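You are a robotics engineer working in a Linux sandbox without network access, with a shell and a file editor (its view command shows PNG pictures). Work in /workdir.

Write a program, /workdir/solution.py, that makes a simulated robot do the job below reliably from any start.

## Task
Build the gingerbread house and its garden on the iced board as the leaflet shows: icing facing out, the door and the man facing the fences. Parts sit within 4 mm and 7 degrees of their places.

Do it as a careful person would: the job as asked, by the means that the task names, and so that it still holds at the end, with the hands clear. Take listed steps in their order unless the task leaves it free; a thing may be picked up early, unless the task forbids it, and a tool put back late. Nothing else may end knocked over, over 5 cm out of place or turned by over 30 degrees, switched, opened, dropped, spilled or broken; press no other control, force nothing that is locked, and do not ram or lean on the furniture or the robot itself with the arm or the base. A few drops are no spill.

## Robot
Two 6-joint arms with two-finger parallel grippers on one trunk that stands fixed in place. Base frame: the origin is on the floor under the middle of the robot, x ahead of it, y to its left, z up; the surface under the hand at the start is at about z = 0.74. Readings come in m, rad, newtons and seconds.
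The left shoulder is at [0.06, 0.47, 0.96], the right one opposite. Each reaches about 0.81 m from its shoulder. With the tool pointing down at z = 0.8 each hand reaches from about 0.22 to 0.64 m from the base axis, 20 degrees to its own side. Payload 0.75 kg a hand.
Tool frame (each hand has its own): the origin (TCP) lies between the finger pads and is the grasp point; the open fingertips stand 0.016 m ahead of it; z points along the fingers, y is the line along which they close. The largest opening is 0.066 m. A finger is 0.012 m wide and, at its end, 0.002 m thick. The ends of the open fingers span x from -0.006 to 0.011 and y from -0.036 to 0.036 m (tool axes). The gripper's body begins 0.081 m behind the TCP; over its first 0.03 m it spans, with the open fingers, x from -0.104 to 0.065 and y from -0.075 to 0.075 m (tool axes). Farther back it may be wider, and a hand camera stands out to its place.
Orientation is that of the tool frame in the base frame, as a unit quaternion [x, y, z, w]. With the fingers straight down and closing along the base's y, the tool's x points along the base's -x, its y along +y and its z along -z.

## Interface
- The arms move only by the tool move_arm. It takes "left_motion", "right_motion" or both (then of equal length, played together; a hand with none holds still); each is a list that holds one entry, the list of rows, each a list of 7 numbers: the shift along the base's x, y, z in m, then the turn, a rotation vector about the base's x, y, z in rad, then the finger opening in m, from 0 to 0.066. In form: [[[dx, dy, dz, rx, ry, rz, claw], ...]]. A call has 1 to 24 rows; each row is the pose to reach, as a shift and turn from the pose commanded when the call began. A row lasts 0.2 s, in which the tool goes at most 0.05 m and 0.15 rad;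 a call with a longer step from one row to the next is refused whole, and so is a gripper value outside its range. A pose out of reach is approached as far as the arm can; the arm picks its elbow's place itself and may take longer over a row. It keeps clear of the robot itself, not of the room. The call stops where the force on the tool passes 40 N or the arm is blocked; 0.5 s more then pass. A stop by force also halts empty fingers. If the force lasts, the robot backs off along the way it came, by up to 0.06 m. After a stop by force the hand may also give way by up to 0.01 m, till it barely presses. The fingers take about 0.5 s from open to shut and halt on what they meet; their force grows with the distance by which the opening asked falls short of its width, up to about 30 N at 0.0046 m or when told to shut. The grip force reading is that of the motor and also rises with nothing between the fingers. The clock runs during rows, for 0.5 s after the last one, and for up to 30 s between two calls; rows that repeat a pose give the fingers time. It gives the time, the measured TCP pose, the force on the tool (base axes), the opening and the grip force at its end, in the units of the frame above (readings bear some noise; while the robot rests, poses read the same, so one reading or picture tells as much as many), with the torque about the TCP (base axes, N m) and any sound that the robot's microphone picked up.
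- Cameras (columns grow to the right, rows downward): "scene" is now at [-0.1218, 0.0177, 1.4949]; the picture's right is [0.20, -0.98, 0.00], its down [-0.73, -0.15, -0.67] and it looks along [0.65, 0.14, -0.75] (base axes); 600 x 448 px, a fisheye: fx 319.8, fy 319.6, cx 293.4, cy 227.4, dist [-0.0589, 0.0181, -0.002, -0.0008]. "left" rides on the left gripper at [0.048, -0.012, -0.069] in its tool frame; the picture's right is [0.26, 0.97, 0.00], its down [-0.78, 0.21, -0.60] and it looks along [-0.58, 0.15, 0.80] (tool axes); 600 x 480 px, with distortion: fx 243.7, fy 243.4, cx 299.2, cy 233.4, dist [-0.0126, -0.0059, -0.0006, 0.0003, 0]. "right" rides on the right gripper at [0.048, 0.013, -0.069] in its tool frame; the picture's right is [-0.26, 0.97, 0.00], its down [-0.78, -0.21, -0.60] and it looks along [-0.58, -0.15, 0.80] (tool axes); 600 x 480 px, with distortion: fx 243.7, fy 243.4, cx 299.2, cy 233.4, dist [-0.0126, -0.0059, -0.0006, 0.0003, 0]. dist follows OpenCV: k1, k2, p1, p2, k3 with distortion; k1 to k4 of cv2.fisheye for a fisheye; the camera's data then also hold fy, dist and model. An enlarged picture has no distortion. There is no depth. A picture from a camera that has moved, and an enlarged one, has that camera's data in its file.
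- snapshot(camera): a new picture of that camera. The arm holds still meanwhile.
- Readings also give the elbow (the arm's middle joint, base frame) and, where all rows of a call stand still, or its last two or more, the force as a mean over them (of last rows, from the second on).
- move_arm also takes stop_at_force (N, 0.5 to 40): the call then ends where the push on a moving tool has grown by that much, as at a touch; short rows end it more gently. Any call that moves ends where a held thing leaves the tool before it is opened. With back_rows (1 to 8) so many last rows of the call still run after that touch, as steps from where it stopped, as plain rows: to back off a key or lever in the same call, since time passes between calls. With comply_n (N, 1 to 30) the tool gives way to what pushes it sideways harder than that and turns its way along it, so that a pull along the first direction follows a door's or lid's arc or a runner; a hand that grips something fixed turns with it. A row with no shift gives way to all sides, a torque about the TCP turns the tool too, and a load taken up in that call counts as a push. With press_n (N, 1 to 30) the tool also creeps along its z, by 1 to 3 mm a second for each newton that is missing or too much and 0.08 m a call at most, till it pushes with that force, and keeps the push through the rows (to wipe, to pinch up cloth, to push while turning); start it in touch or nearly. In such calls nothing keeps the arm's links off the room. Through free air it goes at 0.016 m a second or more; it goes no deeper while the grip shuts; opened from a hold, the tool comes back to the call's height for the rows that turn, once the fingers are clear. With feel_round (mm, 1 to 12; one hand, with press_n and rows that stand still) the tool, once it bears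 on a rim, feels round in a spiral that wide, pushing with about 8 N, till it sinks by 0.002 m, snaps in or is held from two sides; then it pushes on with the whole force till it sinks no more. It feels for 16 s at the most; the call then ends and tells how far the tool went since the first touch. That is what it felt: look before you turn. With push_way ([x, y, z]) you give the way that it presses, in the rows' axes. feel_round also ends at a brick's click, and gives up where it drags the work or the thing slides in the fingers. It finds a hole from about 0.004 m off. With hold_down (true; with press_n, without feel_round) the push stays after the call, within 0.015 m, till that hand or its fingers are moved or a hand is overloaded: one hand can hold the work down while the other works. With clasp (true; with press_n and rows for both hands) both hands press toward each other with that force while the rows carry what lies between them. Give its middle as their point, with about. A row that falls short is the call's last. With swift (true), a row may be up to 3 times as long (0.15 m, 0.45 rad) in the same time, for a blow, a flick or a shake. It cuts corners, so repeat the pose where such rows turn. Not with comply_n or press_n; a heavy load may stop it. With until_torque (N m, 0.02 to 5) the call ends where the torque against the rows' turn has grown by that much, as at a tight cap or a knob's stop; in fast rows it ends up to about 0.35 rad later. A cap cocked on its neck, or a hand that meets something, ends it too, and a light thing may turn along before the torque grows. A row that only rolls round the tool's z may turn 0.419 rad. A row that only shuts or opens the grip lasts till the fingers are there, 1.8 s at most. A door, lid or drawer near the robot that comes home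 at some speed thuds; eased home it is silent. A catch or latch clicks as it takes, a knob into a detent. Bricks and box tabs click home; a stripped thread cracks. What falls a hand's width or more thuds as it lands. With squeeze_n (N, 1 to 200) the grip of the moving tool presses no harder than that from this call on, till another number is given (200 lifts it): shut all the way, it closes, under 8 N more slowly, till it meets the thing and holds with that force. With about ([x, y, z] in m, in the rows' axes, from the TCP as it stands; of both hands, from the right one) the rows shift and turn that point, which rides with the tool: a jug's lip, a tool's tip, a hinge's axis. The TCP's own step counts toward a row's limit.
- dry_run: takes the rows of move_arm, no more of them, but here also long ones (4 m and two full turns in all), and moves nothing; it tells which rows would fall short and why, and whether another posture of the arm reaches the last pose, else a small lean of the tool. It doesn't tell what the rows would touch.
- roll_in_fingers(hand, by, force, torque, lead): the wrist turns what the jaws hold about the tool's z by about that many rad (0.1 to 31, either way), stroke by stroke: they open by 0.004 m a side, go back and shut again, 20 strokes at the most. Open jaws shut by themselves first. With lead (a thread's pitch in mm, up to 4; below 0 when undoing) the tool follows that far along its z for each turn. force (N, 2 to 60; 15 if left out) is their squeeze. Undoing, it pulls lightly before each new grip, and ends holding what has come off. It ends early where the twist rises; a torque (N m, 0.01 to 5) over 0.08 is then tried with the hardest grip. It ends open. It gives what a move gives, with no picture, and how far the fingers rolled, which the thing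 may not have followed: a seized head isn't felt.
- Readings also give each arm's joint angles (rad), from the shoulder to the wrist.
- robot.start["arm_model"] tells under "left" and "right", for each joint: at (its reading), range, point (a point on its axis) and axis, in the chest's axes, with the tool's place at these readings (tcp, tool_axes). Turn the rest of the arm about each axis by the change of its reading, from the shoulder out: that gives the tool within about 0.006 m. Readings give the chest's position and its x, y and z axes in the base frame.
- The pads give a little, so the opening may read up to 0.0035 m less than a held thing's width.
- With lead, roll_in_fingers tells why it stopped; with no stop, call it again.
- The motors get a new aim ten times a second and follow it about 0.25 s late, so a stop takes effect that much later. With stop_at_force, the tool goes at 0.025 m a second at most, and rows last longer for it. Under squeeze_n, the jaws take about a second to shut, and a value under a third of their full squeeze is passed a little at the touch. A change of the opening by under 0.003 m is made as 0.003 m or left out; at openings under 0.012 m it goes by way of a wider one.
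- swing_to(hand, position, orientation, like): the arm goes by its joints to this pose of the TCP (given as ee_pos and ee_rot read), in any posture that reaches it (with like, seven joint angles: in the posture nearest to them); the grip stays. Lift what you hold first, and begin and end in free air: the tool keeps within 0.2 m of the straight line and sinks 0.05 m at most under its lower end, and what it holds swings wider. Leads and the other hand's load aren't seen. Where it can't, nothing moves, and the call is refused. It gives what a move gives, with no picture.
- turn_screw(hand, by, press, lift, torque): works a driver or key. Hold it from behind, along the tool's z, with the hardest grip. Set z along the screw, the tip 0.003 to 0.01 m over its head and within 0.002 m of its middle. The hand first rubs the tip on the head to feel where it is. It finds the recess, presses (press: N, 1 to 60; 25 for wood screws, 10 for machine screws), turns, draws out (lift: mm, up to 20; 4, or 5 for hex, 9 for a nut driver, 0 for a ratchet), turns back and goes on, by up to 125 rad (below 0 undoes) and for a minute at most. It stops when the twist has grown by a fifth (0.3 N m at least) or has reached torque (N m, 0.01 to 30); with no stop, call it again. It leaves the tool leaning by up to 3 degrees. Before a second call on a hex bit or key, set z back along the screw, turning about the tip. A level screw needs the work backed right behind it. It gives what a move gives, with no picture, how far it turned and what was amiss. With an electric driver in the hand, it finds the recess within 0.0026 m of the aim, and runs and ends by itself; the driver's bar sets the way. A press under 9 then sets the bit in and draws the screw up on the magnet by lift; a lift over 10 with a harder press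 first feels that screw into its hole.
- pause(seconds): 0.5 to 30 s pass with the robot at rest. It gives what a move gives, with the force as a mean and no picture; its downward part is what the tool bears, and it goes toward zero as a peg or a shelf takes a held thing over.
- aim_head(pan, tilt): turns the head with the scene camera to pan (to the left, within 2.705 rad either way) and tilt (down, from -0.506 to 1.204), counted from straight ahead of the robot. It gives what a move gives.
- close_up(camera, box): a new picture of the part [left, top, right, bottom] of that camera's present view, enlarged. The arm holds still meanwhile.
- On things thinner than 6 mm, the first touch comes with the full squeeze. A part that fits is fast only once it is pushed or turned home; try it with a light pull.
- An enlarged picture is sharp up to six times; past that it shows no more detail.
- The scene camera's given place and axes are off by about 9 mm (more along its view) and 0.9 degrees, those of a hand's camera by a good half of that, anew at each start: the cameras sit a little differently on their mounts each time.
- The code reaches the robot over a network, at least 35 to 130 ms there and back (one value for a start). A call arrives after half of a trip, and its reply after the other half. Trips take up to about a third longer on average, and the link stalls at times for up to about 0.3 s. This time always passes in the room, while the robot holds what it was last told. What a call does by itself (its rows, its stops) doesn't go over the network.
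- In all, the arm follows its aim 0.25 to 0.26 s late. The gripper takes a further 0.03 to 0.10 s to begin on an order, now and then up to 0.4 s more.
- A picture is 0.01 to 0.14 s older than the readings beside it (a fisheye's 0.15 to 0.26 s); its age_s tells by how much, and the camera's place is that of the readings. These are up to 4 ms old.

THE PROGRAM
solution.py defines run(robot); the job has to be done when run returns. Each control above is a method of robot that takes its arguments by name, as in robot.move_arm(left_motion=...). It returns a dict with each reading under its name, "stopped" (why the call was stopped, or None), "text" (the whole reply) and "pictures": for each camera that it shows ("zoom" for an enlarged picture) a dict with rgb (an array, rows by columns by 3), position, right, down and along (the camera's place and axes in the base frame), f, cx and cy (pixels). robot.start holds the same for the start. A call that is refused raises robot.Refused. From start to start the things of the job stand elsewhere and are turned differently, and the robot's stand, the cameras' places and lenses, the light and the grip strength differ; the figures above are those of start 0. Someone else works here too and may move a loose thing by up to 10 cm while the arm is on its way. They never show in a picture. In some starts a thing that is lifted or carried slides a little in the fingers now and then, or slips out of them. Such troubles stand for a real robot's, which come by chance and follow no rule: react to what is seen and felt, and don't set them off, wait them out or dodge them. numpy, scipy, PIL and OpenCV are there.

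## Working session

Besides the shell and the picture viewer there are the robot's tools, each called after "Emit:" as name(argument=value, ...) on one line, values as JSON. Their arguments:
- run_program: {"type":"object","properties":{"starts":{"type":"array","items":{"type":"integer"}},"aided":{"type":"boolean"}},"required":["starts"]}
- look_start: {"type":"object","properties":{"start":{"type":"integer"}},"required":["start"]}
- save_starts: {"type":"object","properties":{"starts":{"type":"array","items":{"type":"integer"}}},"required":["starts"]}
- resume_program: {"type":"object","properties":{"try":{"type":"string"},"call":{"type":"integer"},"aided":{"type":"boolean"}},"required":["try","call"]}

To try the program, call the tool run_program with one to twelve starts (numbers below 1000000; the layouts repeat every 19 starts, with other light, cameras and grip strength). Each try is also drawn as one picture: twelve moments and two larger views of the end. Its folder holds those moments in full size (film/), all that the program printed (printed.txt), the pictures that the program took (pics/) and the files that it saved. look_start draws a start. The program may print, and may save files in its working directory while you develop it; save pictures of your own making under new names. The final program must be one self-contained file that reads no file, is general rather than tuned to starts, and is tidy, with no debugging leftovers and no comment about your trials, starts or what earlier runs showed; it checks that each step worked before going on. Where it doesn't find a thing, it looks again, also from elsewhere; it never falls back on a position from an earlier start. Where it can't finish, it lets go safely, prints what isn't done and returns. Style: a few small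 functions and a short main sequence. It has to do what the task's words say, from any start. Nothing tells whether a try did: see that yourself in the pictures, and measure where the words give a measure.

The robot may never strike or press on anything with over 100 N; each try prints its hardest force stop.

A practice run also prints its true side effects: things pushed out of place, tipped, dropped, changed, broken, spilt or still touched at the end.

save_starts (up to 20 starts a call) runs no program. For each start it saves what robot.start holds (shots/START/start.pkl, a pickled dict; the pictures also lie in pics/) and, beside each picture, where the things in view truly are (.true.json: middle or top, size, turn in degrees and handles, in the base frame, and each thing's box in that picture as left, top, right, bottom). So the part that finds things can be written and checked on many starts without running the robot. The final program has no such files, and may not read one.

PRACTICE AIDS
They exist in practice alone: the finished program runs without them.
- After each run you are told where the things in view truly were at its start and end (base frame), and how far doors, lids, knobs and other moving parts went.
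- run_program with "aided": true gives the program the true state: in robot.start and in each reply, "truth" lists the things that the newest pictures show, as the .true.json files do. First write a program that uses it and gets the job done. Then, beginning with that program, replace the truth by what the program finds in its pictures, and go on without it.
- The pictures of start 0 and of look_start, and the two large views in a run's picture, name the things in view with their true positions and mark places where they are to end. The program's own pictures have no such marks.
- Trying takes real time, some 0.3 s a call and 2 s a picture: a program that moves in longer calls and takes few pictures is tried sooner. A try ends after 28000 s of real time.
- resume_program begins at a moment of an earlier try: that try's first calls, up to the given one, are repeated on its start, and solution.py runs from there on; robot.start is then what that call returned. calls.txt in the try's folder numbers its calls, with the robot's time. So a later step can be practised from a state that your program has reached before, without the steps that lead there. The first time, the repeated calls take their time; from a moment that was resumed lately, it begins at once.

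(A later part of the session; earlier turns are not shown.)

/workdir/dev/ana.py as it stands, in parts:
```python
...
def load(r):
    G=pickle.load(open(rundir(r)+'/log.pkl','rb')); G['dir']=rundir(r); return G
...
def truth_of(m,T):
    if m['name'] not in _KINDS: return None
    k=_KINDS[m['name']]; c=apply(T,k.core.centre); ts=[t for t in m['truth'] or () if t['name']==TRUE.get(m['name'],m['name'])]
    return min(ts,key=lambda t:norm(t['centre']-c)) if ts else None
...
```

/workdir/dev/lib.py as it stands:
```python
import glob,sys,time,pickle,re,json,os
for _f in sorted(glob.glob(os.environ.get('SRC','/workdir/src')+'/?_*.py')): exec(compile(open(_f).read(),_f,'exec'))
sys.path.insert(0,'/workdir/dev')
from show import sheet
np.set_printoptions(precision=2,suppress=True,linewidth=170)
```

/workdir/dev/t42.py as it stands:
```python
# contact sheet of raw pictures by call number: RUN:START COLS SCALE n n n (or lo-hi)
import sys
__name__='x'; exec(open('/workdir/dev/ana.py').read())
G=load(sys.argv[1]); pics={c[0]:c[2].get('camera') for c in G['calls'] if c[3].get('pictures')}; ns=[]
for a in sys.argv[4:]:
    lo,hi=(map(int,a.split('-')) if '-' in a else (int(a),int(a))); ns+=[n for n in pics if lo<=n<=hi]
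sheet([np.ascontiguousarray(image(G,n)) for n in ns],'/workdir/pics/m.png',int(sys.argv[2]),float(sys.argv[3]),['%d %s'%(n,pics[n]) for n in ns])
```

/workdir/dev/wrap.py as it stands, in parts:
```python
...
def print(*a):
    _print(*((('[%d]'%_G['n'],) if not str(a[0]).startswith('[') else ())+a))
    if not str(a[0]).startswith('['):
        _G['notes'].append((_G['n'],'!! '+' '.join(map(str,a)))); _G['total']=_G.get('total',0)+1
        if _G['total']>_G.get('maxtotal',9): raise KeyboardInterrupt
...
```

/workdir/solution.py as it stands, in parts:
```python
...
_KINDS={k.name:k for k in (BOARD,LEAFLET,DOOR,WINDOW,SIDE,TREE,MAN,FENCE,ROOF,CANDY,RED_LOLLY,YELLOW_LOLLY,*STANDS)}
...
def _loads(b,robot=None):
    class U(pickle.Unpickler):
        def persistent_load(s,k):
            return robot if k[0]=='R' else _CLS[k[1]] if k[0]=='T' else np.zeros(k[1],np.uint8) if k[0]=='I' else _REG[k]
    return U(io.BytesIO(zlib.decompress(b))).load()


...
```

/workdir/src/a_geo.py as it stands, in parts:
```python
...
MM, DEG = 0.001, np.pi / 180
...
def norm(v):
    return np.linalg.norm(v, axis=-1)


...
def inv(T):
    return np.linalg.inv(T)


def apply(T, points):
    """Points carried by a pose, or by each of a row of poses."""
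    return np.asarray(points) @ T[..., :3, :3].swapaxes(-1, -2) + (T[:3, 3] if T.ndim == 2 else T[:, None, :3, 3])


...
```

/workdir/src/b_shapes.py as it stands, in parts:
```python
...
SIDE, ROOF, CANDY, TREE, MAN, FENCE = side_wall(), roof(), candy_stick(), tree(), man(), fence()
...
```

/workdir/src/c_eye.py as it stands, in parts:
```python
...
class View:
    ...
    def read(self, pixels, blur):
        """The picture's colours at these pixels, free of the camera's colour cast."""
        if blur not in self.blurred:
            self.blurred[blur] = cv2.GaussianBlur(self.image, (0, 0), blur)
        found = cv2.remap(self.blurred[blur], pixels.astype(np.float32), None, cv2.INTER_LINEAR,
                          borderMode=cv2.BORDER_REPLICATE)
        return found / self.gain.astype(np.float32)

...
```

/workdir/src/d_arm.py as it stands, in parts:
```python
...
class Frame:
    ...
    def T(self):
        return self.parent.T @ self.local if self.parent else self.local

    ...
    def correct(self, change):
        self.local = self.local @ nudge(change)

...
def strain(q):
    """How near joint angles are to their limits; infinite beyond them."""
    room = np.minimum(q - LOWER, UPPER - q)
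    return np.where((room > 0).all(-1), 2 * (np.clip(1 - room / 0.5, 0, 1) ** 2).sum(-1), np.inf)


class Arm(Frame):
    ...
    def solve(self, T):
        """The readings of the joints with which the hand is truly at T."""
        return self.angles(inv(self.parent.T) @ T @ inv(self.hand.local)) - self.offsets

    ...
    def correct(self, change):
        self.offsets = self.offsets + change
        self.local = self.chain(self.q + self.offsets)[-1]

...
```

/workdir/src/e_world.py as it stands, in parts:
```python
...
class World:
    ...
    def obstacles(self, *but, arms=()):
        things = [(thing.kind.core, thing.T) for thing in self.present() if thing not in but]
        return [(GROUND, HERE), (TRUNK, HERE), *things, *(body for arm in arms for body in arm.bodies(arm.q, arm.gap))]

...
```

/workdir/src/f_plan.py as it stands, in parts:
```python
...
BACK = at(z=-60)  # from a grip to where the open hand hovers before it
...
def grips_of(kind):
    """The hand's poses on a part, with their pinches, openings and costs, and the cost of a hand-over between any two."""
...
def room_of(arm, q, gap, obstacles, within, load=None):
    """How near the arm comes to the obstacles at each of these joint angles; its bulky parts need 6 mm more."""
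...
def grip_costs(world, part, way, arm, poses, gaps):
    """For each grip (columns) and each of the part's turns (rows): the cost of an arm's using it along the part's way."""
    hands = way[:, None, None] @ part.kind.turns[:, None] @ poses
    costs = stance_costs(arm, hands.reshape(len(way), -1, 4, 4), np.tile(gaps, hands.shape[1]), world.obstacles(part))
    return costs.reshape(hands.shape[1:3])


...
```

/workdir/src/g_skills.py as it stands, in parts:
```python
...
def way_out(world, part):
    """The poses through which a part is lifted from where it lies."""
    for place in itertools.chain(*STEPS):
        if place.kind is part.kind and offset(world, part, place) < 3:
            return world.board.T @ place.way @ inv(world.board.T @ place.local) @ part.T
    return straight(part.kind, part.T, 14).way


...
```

View /workdir/pics/m.png

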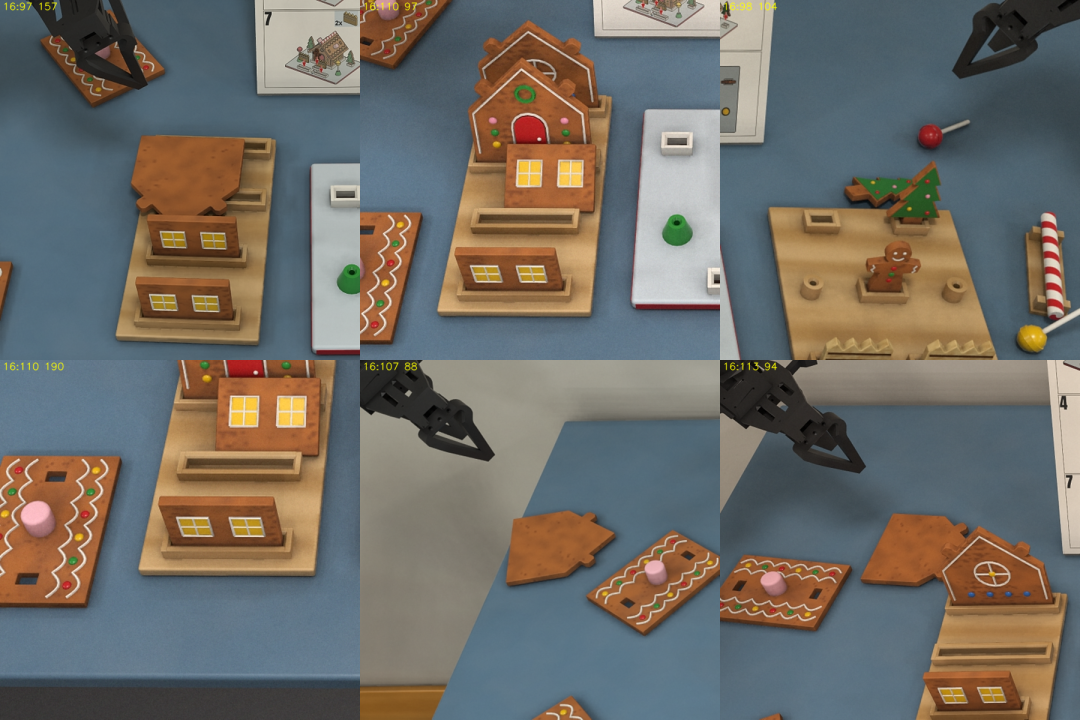

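```bash
cd /workdir && cat > dev/t52.py <<'E'
# why a fallen part has no grip: RUN:START:CK:NAME
import sys
args=sys.argv[1:]; __name__='x'; exec(open('/workdir/dev/ana.py').read())
def fallen(a):
    r,s,n,name=a.split(':'); G=load(r+':'+s); w=_loads(G['cks'][int(n)][1])
    for arm in w.arms: arm.q=arm.home.copy(); arm.correct(0); arm.load=None
    return w,next(t for t in w.things if t.kind.name.startswith(name) and t.parent is None and (t.kind is not ROOF))
for a in args:
    w,part=fallen(a); g=grips_of(part.kind); way=way_out(w,part); print(a,part.T[:3,3],'up',part.T[:3,2],'normal',part.T[:3,1])
    for arm in w.arms:
        hands=(part.T@part.kind.turns[:,None]@g.poses).reshape(-1,4,4); P=g.pinches*len(part.kind.turns); gaps=np.tile(g.gaps,len(part.kind.turns))
        c=grip_costs(w,part,way,arm,g.poses,g.gaps).ravel()
        q=arm.solve(np.array([hands,hands@BACK,*(T@inv(part.T)@hands for T in way[1:])])); ok=np.isfinite(strain(q).max(0))
        rows=[]
        for k in np.flatnonzero(ok):
            r=[room_of(arm,q[j,k,None],gaps[k],w.obstacles(part),0.02)[0]/MM for j in range(len(q))]
            rows.append((min(r[0],r[1]-5),k,r))
        print('  ',arm.name,'reach',ok.sum(),'free',np.isfinite(c).sum(),'%.1f'%c.min())
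        for m,k,r in sorted(rows,key=lambda x:-x[0])[:3]: print('     ',np.round(P[k].point),'w',P[k].width,'d',P[k].depth,'z',hands[k][:3,2],np.round(r,1))
E
timeout 500 python dev/t52.py 16:97:157:window 16:110:97:side 16:98:104:tree 16:107:90:door 16:113:95:door 16:113:118:window 14:52:416:door
```

```text
16:97:157:window [0.56 0.13 0.77] up [-1.    0.05 -0.01] normal [-0.01  0.    1.  ]
   left reach 45 free 0 inf
      [-30   0  12] w 8 d 7 z [ 0.21 -0.98  0.  ] [ -6.9  -7.2 -23.1 -11.6]
      [-42   0  54] w 8 d 7 z [-0.05 -1.    0.  ] [ -7.3  -7.3 -22.8 -11.8]
      [-30   0  12] w 8 d 7 z [ 0.21 -0.98  0.  ] [ -7.1  -7.4 -23.  -11.7]
   right reach 0 free 0 inf
16:110:97:side [0.41 0.15 0.75] up [ 0.88 -0.01  0.48] normal [ 0.48 -0.01 -0.88]
   left reach 62 free 0 inf
      [ 0.  0. 32.] w 63 d 2 z [ 0.42  0.5  -0.76] [-2.8 16.  -7.1 -4.5]
      [ 0.  0. 32.] w 63 d 2 z [ 0.48 -0.01 -0.88] [-8.1 20.  -3.9 -4.9]
      [ 0.  0. 32.] w 63 d 2 z [ 0.47  0.25 -0.85] [-8.8 18.6 -6.1 -4.8]
   right reach 2 free 0 inf
      [ 0.  0. 32.] w 63 d 2 z [ 0.42  0.5  -0.76] [-2.8 16.  -7.1 -4.5]
      [ 0.  0. 32.] w 63 d 2 z [ 0.42  0.5  -0.76] [-4.7 15.5 -7.1 -4.9]
16:98:104:tree [ 0.6  -0.33  0.75] up [ 0.21 -0.98 -0.07] normal [ 0.25 -0.01  0.97]
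   left reach 0 free 0 inf
   right reach 58 free 0 inf
      [ 0  0 10] w 8 d 7 z [ 0.92 -0.3  -0.25] [-12.   -7.1  -9.5  -6.6]
      [ 0  0 10] w 8 d 7 z [ 0.92 -0.3  -0.25] [-11.4  -7.1 -25.1  -6.2]
      [-10   0  25] w 8 d 7 z [ 0.82 -0.54 -0.22] [-12.   -7.2 -25.3  -8.1]
16:107:90:door [0.64 0.53 0.74] up [ 0.23 -0.97  0.  ] normal [-0.  0.  1.]
   left reach 28 free 0 inf
      [-37.   0.  90.] w 13 d 2 z [ 0.51  0.82 -0.26] [ -7.8  -6.3 -23.  -25.4]
      [-37.   0.  90.] w 13 d 2 z [ 0.51  0.82 -0.26] [-24.1  -6.3 -22.  -12.8]
      [-42   0  54] w 8 d 7 z [ 0.73  0.69 -0.  ] [-19.2 -19.2 -13.7 -24. ]
   right reach 0 free 0 inf
16:113:95:door [0.62 0.46 0.74] up [-0.08 -1.    0.  ] normal [-0.  0.  1.]
   left reach 36 free 0 inf
      [-37.   0.  90.] w 13 d 2 z [ 0.74  0.62 -0.26] [-7.4 -6.4 -7.9 -8.4]
      [-37.   0.  90.] w 13 d 2 z [ 0.76  0.64 -0.  ] [-11.6 -11.6  -7.6 -21.1]
      [-30   0  12] w 8 d 7 z [ 0.64 -0.76  0.  ] [-19.4 -19.2 -13.5 -24. ]
   right reach 0 free 0 inf
16:113:118:window [0.76 0.57 0.74] up [-1.   -0.03  0.  ] normal [0. 0. 1.]
   left reach 6 free 0 inf
      [  0   0 104] w 8 d 7 z [ 0.85  0.53 -0.  ] [-19.5 -19.4 -13.2 -24.4]
      [  0   0 104] w 8 d 7 z [ 0.85  0.53 -0.  ] [-19.5 -19.4 -13.2 -10.4]
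      [  0   0 104] w 8 d 7 z [ 0.97 -0.23 -0.  ] [-19.5 -19.5 -13.3 -24.4]
   right reach 0 free 0 inf
14:52:416:door [0.54 0.12 0.77] up [ 0.95 -0.29 -0.12] normal [-0.03  0.3  -0.95]
   left reach 33 free 0 inf
      [-30   0  12] w 8 d 7 z [-0.06 -0.95 -0.3 ] [ -6.8  -1.8 -12.7  -0.7]
      [-30   0  12] w 8 d 7 z [-0.06 -0.95 -0.3 ] [ -6.8  -1.5 -12.   -0.8]
      [-42   0  54] w 8 d 7 z [ 0.2  -0.93 -0.3 ] [ -7.6  -2.9 -17.   -2.2]
   right reach 0 free 0 inf
```

```bash
cd /workdir && timeout 100 python dev/ana.py 16:99 ls 113 140 | cut -c1-900; timeout 100 python dev/ana.py 16:111 ls 112 126 | cut -c1-500; sed -n '/^class Search/,$p' src/c_eye.py
```

```text
#113 PEEK arc 7 believed [415. 496. 850.] tilt 45 true [(array([366., 518., 897.]), {'tilt': 90})] 12.7
41:n114 s door gabl* NO 0.32/450 | 42:n115 l door gabl* NO 0.48/283
#116 PEEK checked [False] believed [415. 496. 850.] tilt 45 true [(array([367., 518., 898.]), {'tilt': 90})] 12.7
43:n119 s door gabl* NO 0.19/450 | 44:n120 l door gabl* + 0.51/274 0.59/402 d3.9,6.8
#121 PEEK examined believed [340. 101. 957.] tilt 28 true [(array([ 363.,   84., 1015.]), {'tilt': 90})] 12.7
#121 hand_over left door gable
45:n123 s door gabl* NO 0.12/450 | 46:n124 l door gabl* + 0.63/420 d0.0,0.2 | 47:n126 r fingers + 0.55/163 d0.2,0.1 | 48:n126 r door gabl* NO 0.33/185 | 49:n127 s fingers + 0.73/82 d0.3,0.0 | 50:n127 s door gabl* NO 0.11/450
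#127 !! the door gable isn't where it should be
#129 hand_over left door gable
51:n131 s door gabl* NO 0.14/450 | 52:n132 l door gabl* + 0.60/415 d0.1,0.0 | 53:n134 r fingers NO 0.46/126 | 54:n134 r door gabl* NO 0.35/273 | 55:n135 s fingers + 0.94/49 d0.2,0.0 | 56:n135 s door gabl* NO 0.13/450
#135 !! the door gable isn't where it should be
#137 hand_over left door gable
57:n139 s door gabl* NO 0.14/450 | 58:n140 l door gabl* + 0.63/417 d0.0,0.0

#112 PEEK arc 7 believed [382. 591. 852.] tilt 46 true [(array([345., 602., 870.]), {'tilt': 63})] 13.5
40:n113 s door gabl* NO 0.18/450 | 41:n114 l door gabl* + 0.59/273 0.66/417 d1.9,10.8
#115 PEEK checked [ True] believed [383. 591. 851.] tilt 47 true [(array([346., 602., 870.]), {'tilt': 63})] 13.5
#118 PEEK tilt 20 believed [404. 585. 891.] tilt 52 true [(array([361., 597., 896.]), {'tilt': 52})] 13.5
#120 PEEK tilt 40 believed [423. 581. 899.] tilt 63 true [(array([381., 593., 888.]), {'tilt': 46})] 13.5
#122 PEEK tilt 60 believed [438. 577. 914.] tilt 75 true [(array([402., 587., 890.]), {'tilt': 45})] 13.5
42:n123 s door gabl* NO 0.08/269 | 43:n124 l door gabl* + 0.62/394 d0.1,0.1
#125 PEEK checked believed [438. 577. 914.] tilt 75 true [(array([402., 587., 890.]), {'tilt': 45})] 13.5
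#125 hand_over left door gable

class Search:
    """Seeks a group of solids (solid, pose within the group) among the colours that nothing known explains."""

    def __init__(self, view, group, step):
        self.view, self.group, self.step, pixels = view, group, step, view.grid(step)
        self.radius = max(solid.radius for solid, _ in group)
        self.palette = 0.9 * np.unique(np.vstack([solid.colours for solid, _ in group]), axis=0)
        self.depth, expected, _ = view.expect(pixels)
        seen, leaflets = view.read(pixels, 0.4 * step), [item for item in view.solids.values() if item[0] is LEAFLET.look]
        printed = render(leaflets, view.T[:3, 3], view.rays(pixels).reshape(-1, 3))[0].reshape(self.depth.shape)
        usual = np.where(printed <= self.depth.clip(max=8), 1, alike(seen, expected))
        if any(solid is CANDY.look for solid, _ in group):
            seen = without_stripes(seen)
        self.gains = alike(seen[..., None, :], self.palette) - usual[..., None]

    def cells(self, points):
        """The rows and columns of the grid in which points show, and whether they do."""
        local = apply(inv(self.view.T), points)
        index = (self.view.project(local) / self.step).round().astype(int)
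        inside = index.clip(0, np.array(self.depth.shape[::-1]) - 1)
        u, v = inside[..., 0], inside[..., 1]
        return v, u, (u == index[..., 0]) & (v == index[..., 1]) & (self.depth[v, u] > local[..., 2] - 25 * MM)

    def explains(self, T, shifts, n):
        """How much the group explains at the pose T with each of these shifts: in all, and of what shows of it.
        It is sampled by n x n rays."""
        eye, middle = self.view.T[:3, 3], apply(T @ self.group[0][1], self.group[0][0].centre)
        across = np.linspace(-1.1, 1.1, n) * self.radius
        offsets = np.stack(np.meshgrid(across, across), -1).reshape(-1, 2) @ axes(middle - eye, self.view.T[:3, 1])[:, :2].T
        rays = middle - eye + offsets
        depth, colour, _ = render([(solid, T @ local) for solid, local in self.group], eye, rays)
        v, u, shown = self.cells((eye + rays * depth[:, None])[depth < 9] + shifts[:, None])
        gain = (self.gains[v, u, alike(colour[depth < 9, None], self.palette).argmax(1)] * shown).sum(1)
        return gain, gain / (shown.sum(1) + 3)

    def covers(self, poses):
        """How much a lone solid explains at each of many poses, as a share of its surface."""
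        points, normals, colours = self.group[0][0].skin
        sights = apply(inv(poses), self.view.T[None, :3, 3]) - points
        distances = norm(sights)
        areas = np.einsum('ijk,jk->ij', sights, normals).clip(0) * distances.mean() ** 2 / distances ** 3
        v, u, shown = self.cells(apply(poses, points))
        return (self.gains[v, u, alike(colours[:, None], self.palette).argmax(1)] * shown * areas).mean(1)

    def blobs(self, table):
        """Points on the table and on what stands on it that show a lone solid's main colours, the likeliest first."""
        shares = np.bincount(alike(self.group[0][0].skin[2][:, None], self.palette).argmax(1), minlength=len(self.palette))
        points = self.view.T[:3, 3] + self.view.rays(self.view.grid(self.step)) * (self.depth[..., None] - 8 * MM)
        gains = (self.gains.clip(0) @ shares / shares.max()) * (np.abs(points[..., 2] - TABLE) < 0.17) * (inland(table, points) > 0)
        hints = cv2.GaussianBlur(gains, (0, 0), 0.25 * self.radius * self.view.f / self.depth.clip(max=1).mean() / self.step)
        while hints.max() > 0.1:
            yield (spot := points.reshape(-1, 3)[hints.argmax()])
            hints[norm(np.cross(points - spot, unit(spot - self.view.T[:3, 3]))) < 1.3 * self.radius] = 0

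    def spots(self, table):
        """The likeliest spots on the table for a group that stands level."""
        spots = table_spots(table, self.radius / 6)
        v, u, shown = self.cells(spots + 10 * MM * Z)
        blur = 0.4 * self.radius * self.view.f / norm(spots.mean(0) - self.view.T[:3, 3]) / self.step
        hints = [cv2.GaussianBlur(gain.clip(0.2), (0, 0), blur)[v, u] * shown for gain in self.gains.transpose(2, 0, 1)]
        spots = spots[np.unique([np.argsort(-hint)[:500] for hint in hints])]
        middle = spots.mean(0)
        gain = np.max([self.explains(pose(middle) @ S, spots - middle, 26)[0] for S in SPINS], 0)
        while gain.max() > 2:
            yield (spot := spots[gain.argmax()])
            gain[norm(spots - spot) < 0.8 * self.radius] = 0

    def poses(self, spot):
        """The likeliest poses near a spot for a group that stands level."""
        def best(poses, reach, n):
            shifts = np.stack(np.meshgrid(*[np.linspace(-reach, reach, n) * self.radius] * 2, [0]), -1).reshape(-1, 3)
            found = [(T, *self.explains(T, shifts, 40)) for T in poses]
            return sorted(((gain[k], share[k], pose(shifts[k]) @ T) for T, gain, share in found for k in [gain.argmax()]),
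                          key=lambda item: -item[0])

        fine = [best(T @ turn(2, np.arange(-9, 10, 3) * DEG), 0.12, 9)[0] for *_, T in best(pose(spot) @ SPINS, 0.6, 13)[:5]]
        fine.sort(key=lambda item: -item[0])
        return [T for gain, share, T in fine[:3] if gain > 0.8 * fine[0][0] and share > 0.22]


def likely_poses(searches, kind, spot):
    """The poses near a spot, turned in any way, in which a part best explains several views."""
    def scatter(poses, count, mm, degrees):
        moves = np.tile(HERE, (len(poses), count, 1, 1))
        moves[..., :3, 3] = chance.normal(0, mm * MM, (len(poses), count, 3))
        moves[..., :3, :3] = Rotation.from_rotvec(chance.normal(0, degrees * DEG, (len(poses) * count, 3))).as_matrix().reshape(-1, count, 3, 3)
        moves[:, 0] = HERE
        trials = (poses[:, None] @ middle @ moves @ inv(middle)).reshape(-1, 4, 4)
        trials[:, 2, 3] += (TABLE - 3 * MM - apply(trials, kind.core.points)[..., 2].min(1)).clip(0)
        return trials, sum(search.covers(trials) for search in searches)

    chance, size = np.random.default_rng(0), kind.look.radius / MM
    middle = at(z=BALL) if kind in LOLLIES else pose(kind.look.skin[0].mean(0))
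    for mm in size * np.array([0.6, 0.25, 0.1, 0.04]):
        poses, worth = scatter((pose(spot) @ inv(middle))[None], 3000, mm, 180)
        best = np.argsort(-worth)[:40]
        poses = poses[best]
        spot = np.average((poses @ middle)[:, :3, 3], 0, worth[best].clip(1e-6))
    for scale in 0.8 ** np.arange(10):
        poses[-3:] = [poses[0] @ middle @ turn(axis, np.pi) @ inv(middle) for axis in range(3)]
        trials, worth = scatter(poses, 50, 0.12 * size * scale, 14 * scale)
        best = worth.reshape(-1, 50).argmax(1) + 50 * np.arange(len(poses))
        poses, worth = trials[best[np.argsort(-worth[best])]], np.sort(worth[best])[::-1]
    found = []
    for T in poses[worth > max(0.8 * worth[0], 0.04)]:
        if all(angle_between(kind, T, other) > 20 * DEG for other in found):
            found.append(T)
    return found[:5]


def angle_between(kind, A, B):
    """The least angle between two poses of a part."""
    offsets = inv(A @ kind.turns) @ B
    return np.arccos((offsets[:, 2, 2] if kind.round else (np.trace(offsets, axis1=1, axis2=2) - 2) / 2).max().clip(-1, 1))


def inland(table, points):
    """How far inside the table's edge points lie."""
    sides = table.planes[np.abs(table.planes[:, 2]) < 0.5]
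    return -(points @ sides[:, :3].T + sides[:, 3]).max(-1)


def table_spots(table, spacing, margin=0.0):
    """A grid of spots on the table's top that lie `margin` inside its edge."""
    grid = [np.arange(table.low[0, k] + 0.3 * spacing, table.high[0, k], spacing) for k in (0, 1)]
    spots = np.stack(np.meshgrid(*grid, [TABLE]), -1).reshape(-1, 3)
    return spots[inland(table, spots) > margin]
```

```bash
cd /workdir && cat > dev/t53.py <<'E'
import sys,collections
args=sys.argv[1:]; __name__='x'; exec(open('/workdir/dev/ana.py').read())
cnt=collections.Counter()
for R in sorted(os.listdir('/workdir/runs')):
    if R[:3] not in args: continue
    G=load(R); ms=[m for m in G['meas'] if m['held']]
    for a,b in zip(ms,ms[1:]):
        if a['cam']=='scene' and b['cam']!='scene' and b['n']==a['n']+1:
            cnt[a['r'],b['r']]+=1
            if a['r'] is False or (a['r'] is None and b['r'] is False):
                t=truth_of(b,b['T']); e=norm(apply(b['T'],_KINDS[b['name']].core.centre)-t['centre'])/MM if t else -1
                print(R[1:3]+':'+R[9:],a['n'],a['name'][:6],'%.2f/%d'%a['fits'][-1][:2],b['r'],'%.2f/%d'%b['fits'][-1][:2],'err %.0f'%e,end=' | ')
print(cnt)
E
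timeout 500 python dev/t53.py 014 016
```

```text
14:37 593 tree 0.00/13 False 0.48/245 err 4 | 14:37 597 tree 0.00/9 False 0.47/262 err 4 | 14:37 622 tree 0.00/10 False 0.43/290 err 4 | 14:37 626 tree 0.00/8 False 0.44/272 err 5 | 14:37 630 tree 0.00/9 False 0.38/277 err 5 | 14:50 309 roof 0.40/450 True 0.73/417 err 5 | 14:51 468 roof 0.31/450 True 0.71/450 err 5 | 14:51 474 roof 0.47/450 True 0.71/450 err 5 | 14:51 506 roof 0.45/450 True 0.54/450 err 5 | 14:51 510 roof 0.50/450 True 0.59/450 err 4 | 14:51 525 roof 0.42/450 True 0.58/450 err 5 | 14:51 529 roof 0.48/450 True 0.63/450 err 5 | 14:51 533 roof 0.47/450 True 0.68/450 err 6 | 14:51 616 roof 0.44/393 True 0.74/450 err 6 | 14:51 764 tree 0.00/0 False 0.47/215 err 4 | 14:57 536 roof 0.49/450 True 0.69/450 err 7 | 14:57 541 roof 0.47/450 True 0.65/450 err 6 | 14:59 356 roof 0.45/450 True 0.67/450 err 9 | 14:59 366 roof 0.37/450 True 0.60/450 err 6 | 14:59 378 roof 0.49/425 True 0.61/450 err 7 | 14:62 319 roof 0.38/450 True 0.64/450 err 5 | 14:62 536 tree 0.00/0 False 0.50/248 err 7 | 14:65 782 tree 0.00/9 False 0.46/226 err 1 | 14:65 786 tree 0.00/0 False 0.41/196 err 2 | 14:65 790 tree 0.00/0 False 0.29/213 err 1 | 14:80 273 roof 0.46/371 True 0.79/450 err 6 | 14:80 352 roof 0.49/450 True 0.65/450 err 5 | 14:80 513 tree 0.00/0 False 0.46/169 err 5 | 14:80 517 tree 0.00/0 False 0.47/152 err 4 | 14:80 608 yellow 0.45/148 True 0.62/132 err 4 | 14:80 618 yellow 0.38/155 True 0.53/141 err 4 | 14:80 629 yellow 0.36/154 True 0.53/140 err 3 | 14:85 383 roof 0.48/450 True 0.73/417 err 8 | 14:85 408 roof 0.47/450 True 0.54/450 err 6 | 14:85 416 roof 0.45/450 True 0.52/450 err 6 | 16:102 181 side w 0.83/24 False 0.45/240 err 5 | 16:103 119 door g 0.05/450 False 0.01/122 err 41 | 16:108 112 door g 0.07/450 False 0.38/185 err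 64 | 16:108 118 door g 0.11/222 False 0.24/179 err 71 | 16:108 259 window 0.21/311 False 0.15/176 err 50 | 16:111 113 door g 0.18/450 True 0.66/417 err 44 | 16:111 123 door g 0.08/269 True 0.62/394 err 45 | 16:111 129 door g 0.10/115 True 0.65/396 err 29 | 16:99 114 door g 0.32/450 False 0.48/283 err 71 | 16:99 119 door g 0.19/450 True 0.59/402 err 65 | 16:99 123 door g 0.12/450 True 0.63/420 err 70 | 16:99 131 door g 0.14/450 True 0.60/415 err 70 | 16:99 139 door g 0.14/450 True 0.63/417 err 69 | 16:99 147 door g 0.13/450 True 0.62/405 err 70 | 16:99 155 door g 0.12/450 True 0.62/408 err 70 | 16:99 165 door g 0.08/341 True 0.58/444 err 62 | 16:99 172 door g 0.11/318 True 0.55/424 err 62 | 16:99 178 door g 0.05/346 True 0.59/418 err 62 | 16:99 182 door g 0.07/298 True 0.60/405 err 62 | 16:99 189 door g 0.05/321 True 0.60/450 err 63 | 16:99 195 door g 0.13/270 True 0.57/433 err 62 | 16:99 201 door g 0.14/271 True 0.60/428 err 64 | 16:99 205 door g 0.15/280 True 0.60/423 err 64 | 16:99 311 window 0.10/450 False 0.11/450 err 38 | 16:99 316 window 0.34/450 False 0.15/116 err 32 | Counter({(True, True): 750, (None, True): 236, (False, True): 40, (True, False): 28, (None, False): 13, (False, False): 7, (None, None): 2})
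```

```bash
cd /workdir && timeout 100 python dev/ana.py 16:110 ls 170 470 | cut -c1-600 | head; timeout 100 python dev/t42.py 16:110 4 0.5 175-200
```

```text
81:n171 s fence* + 0.84/226 d0.8,0.5 | 82:n172 r fence* + 0.68/222 d0.2,0.2
#469 SKIP drop 12 can't find the fence
```

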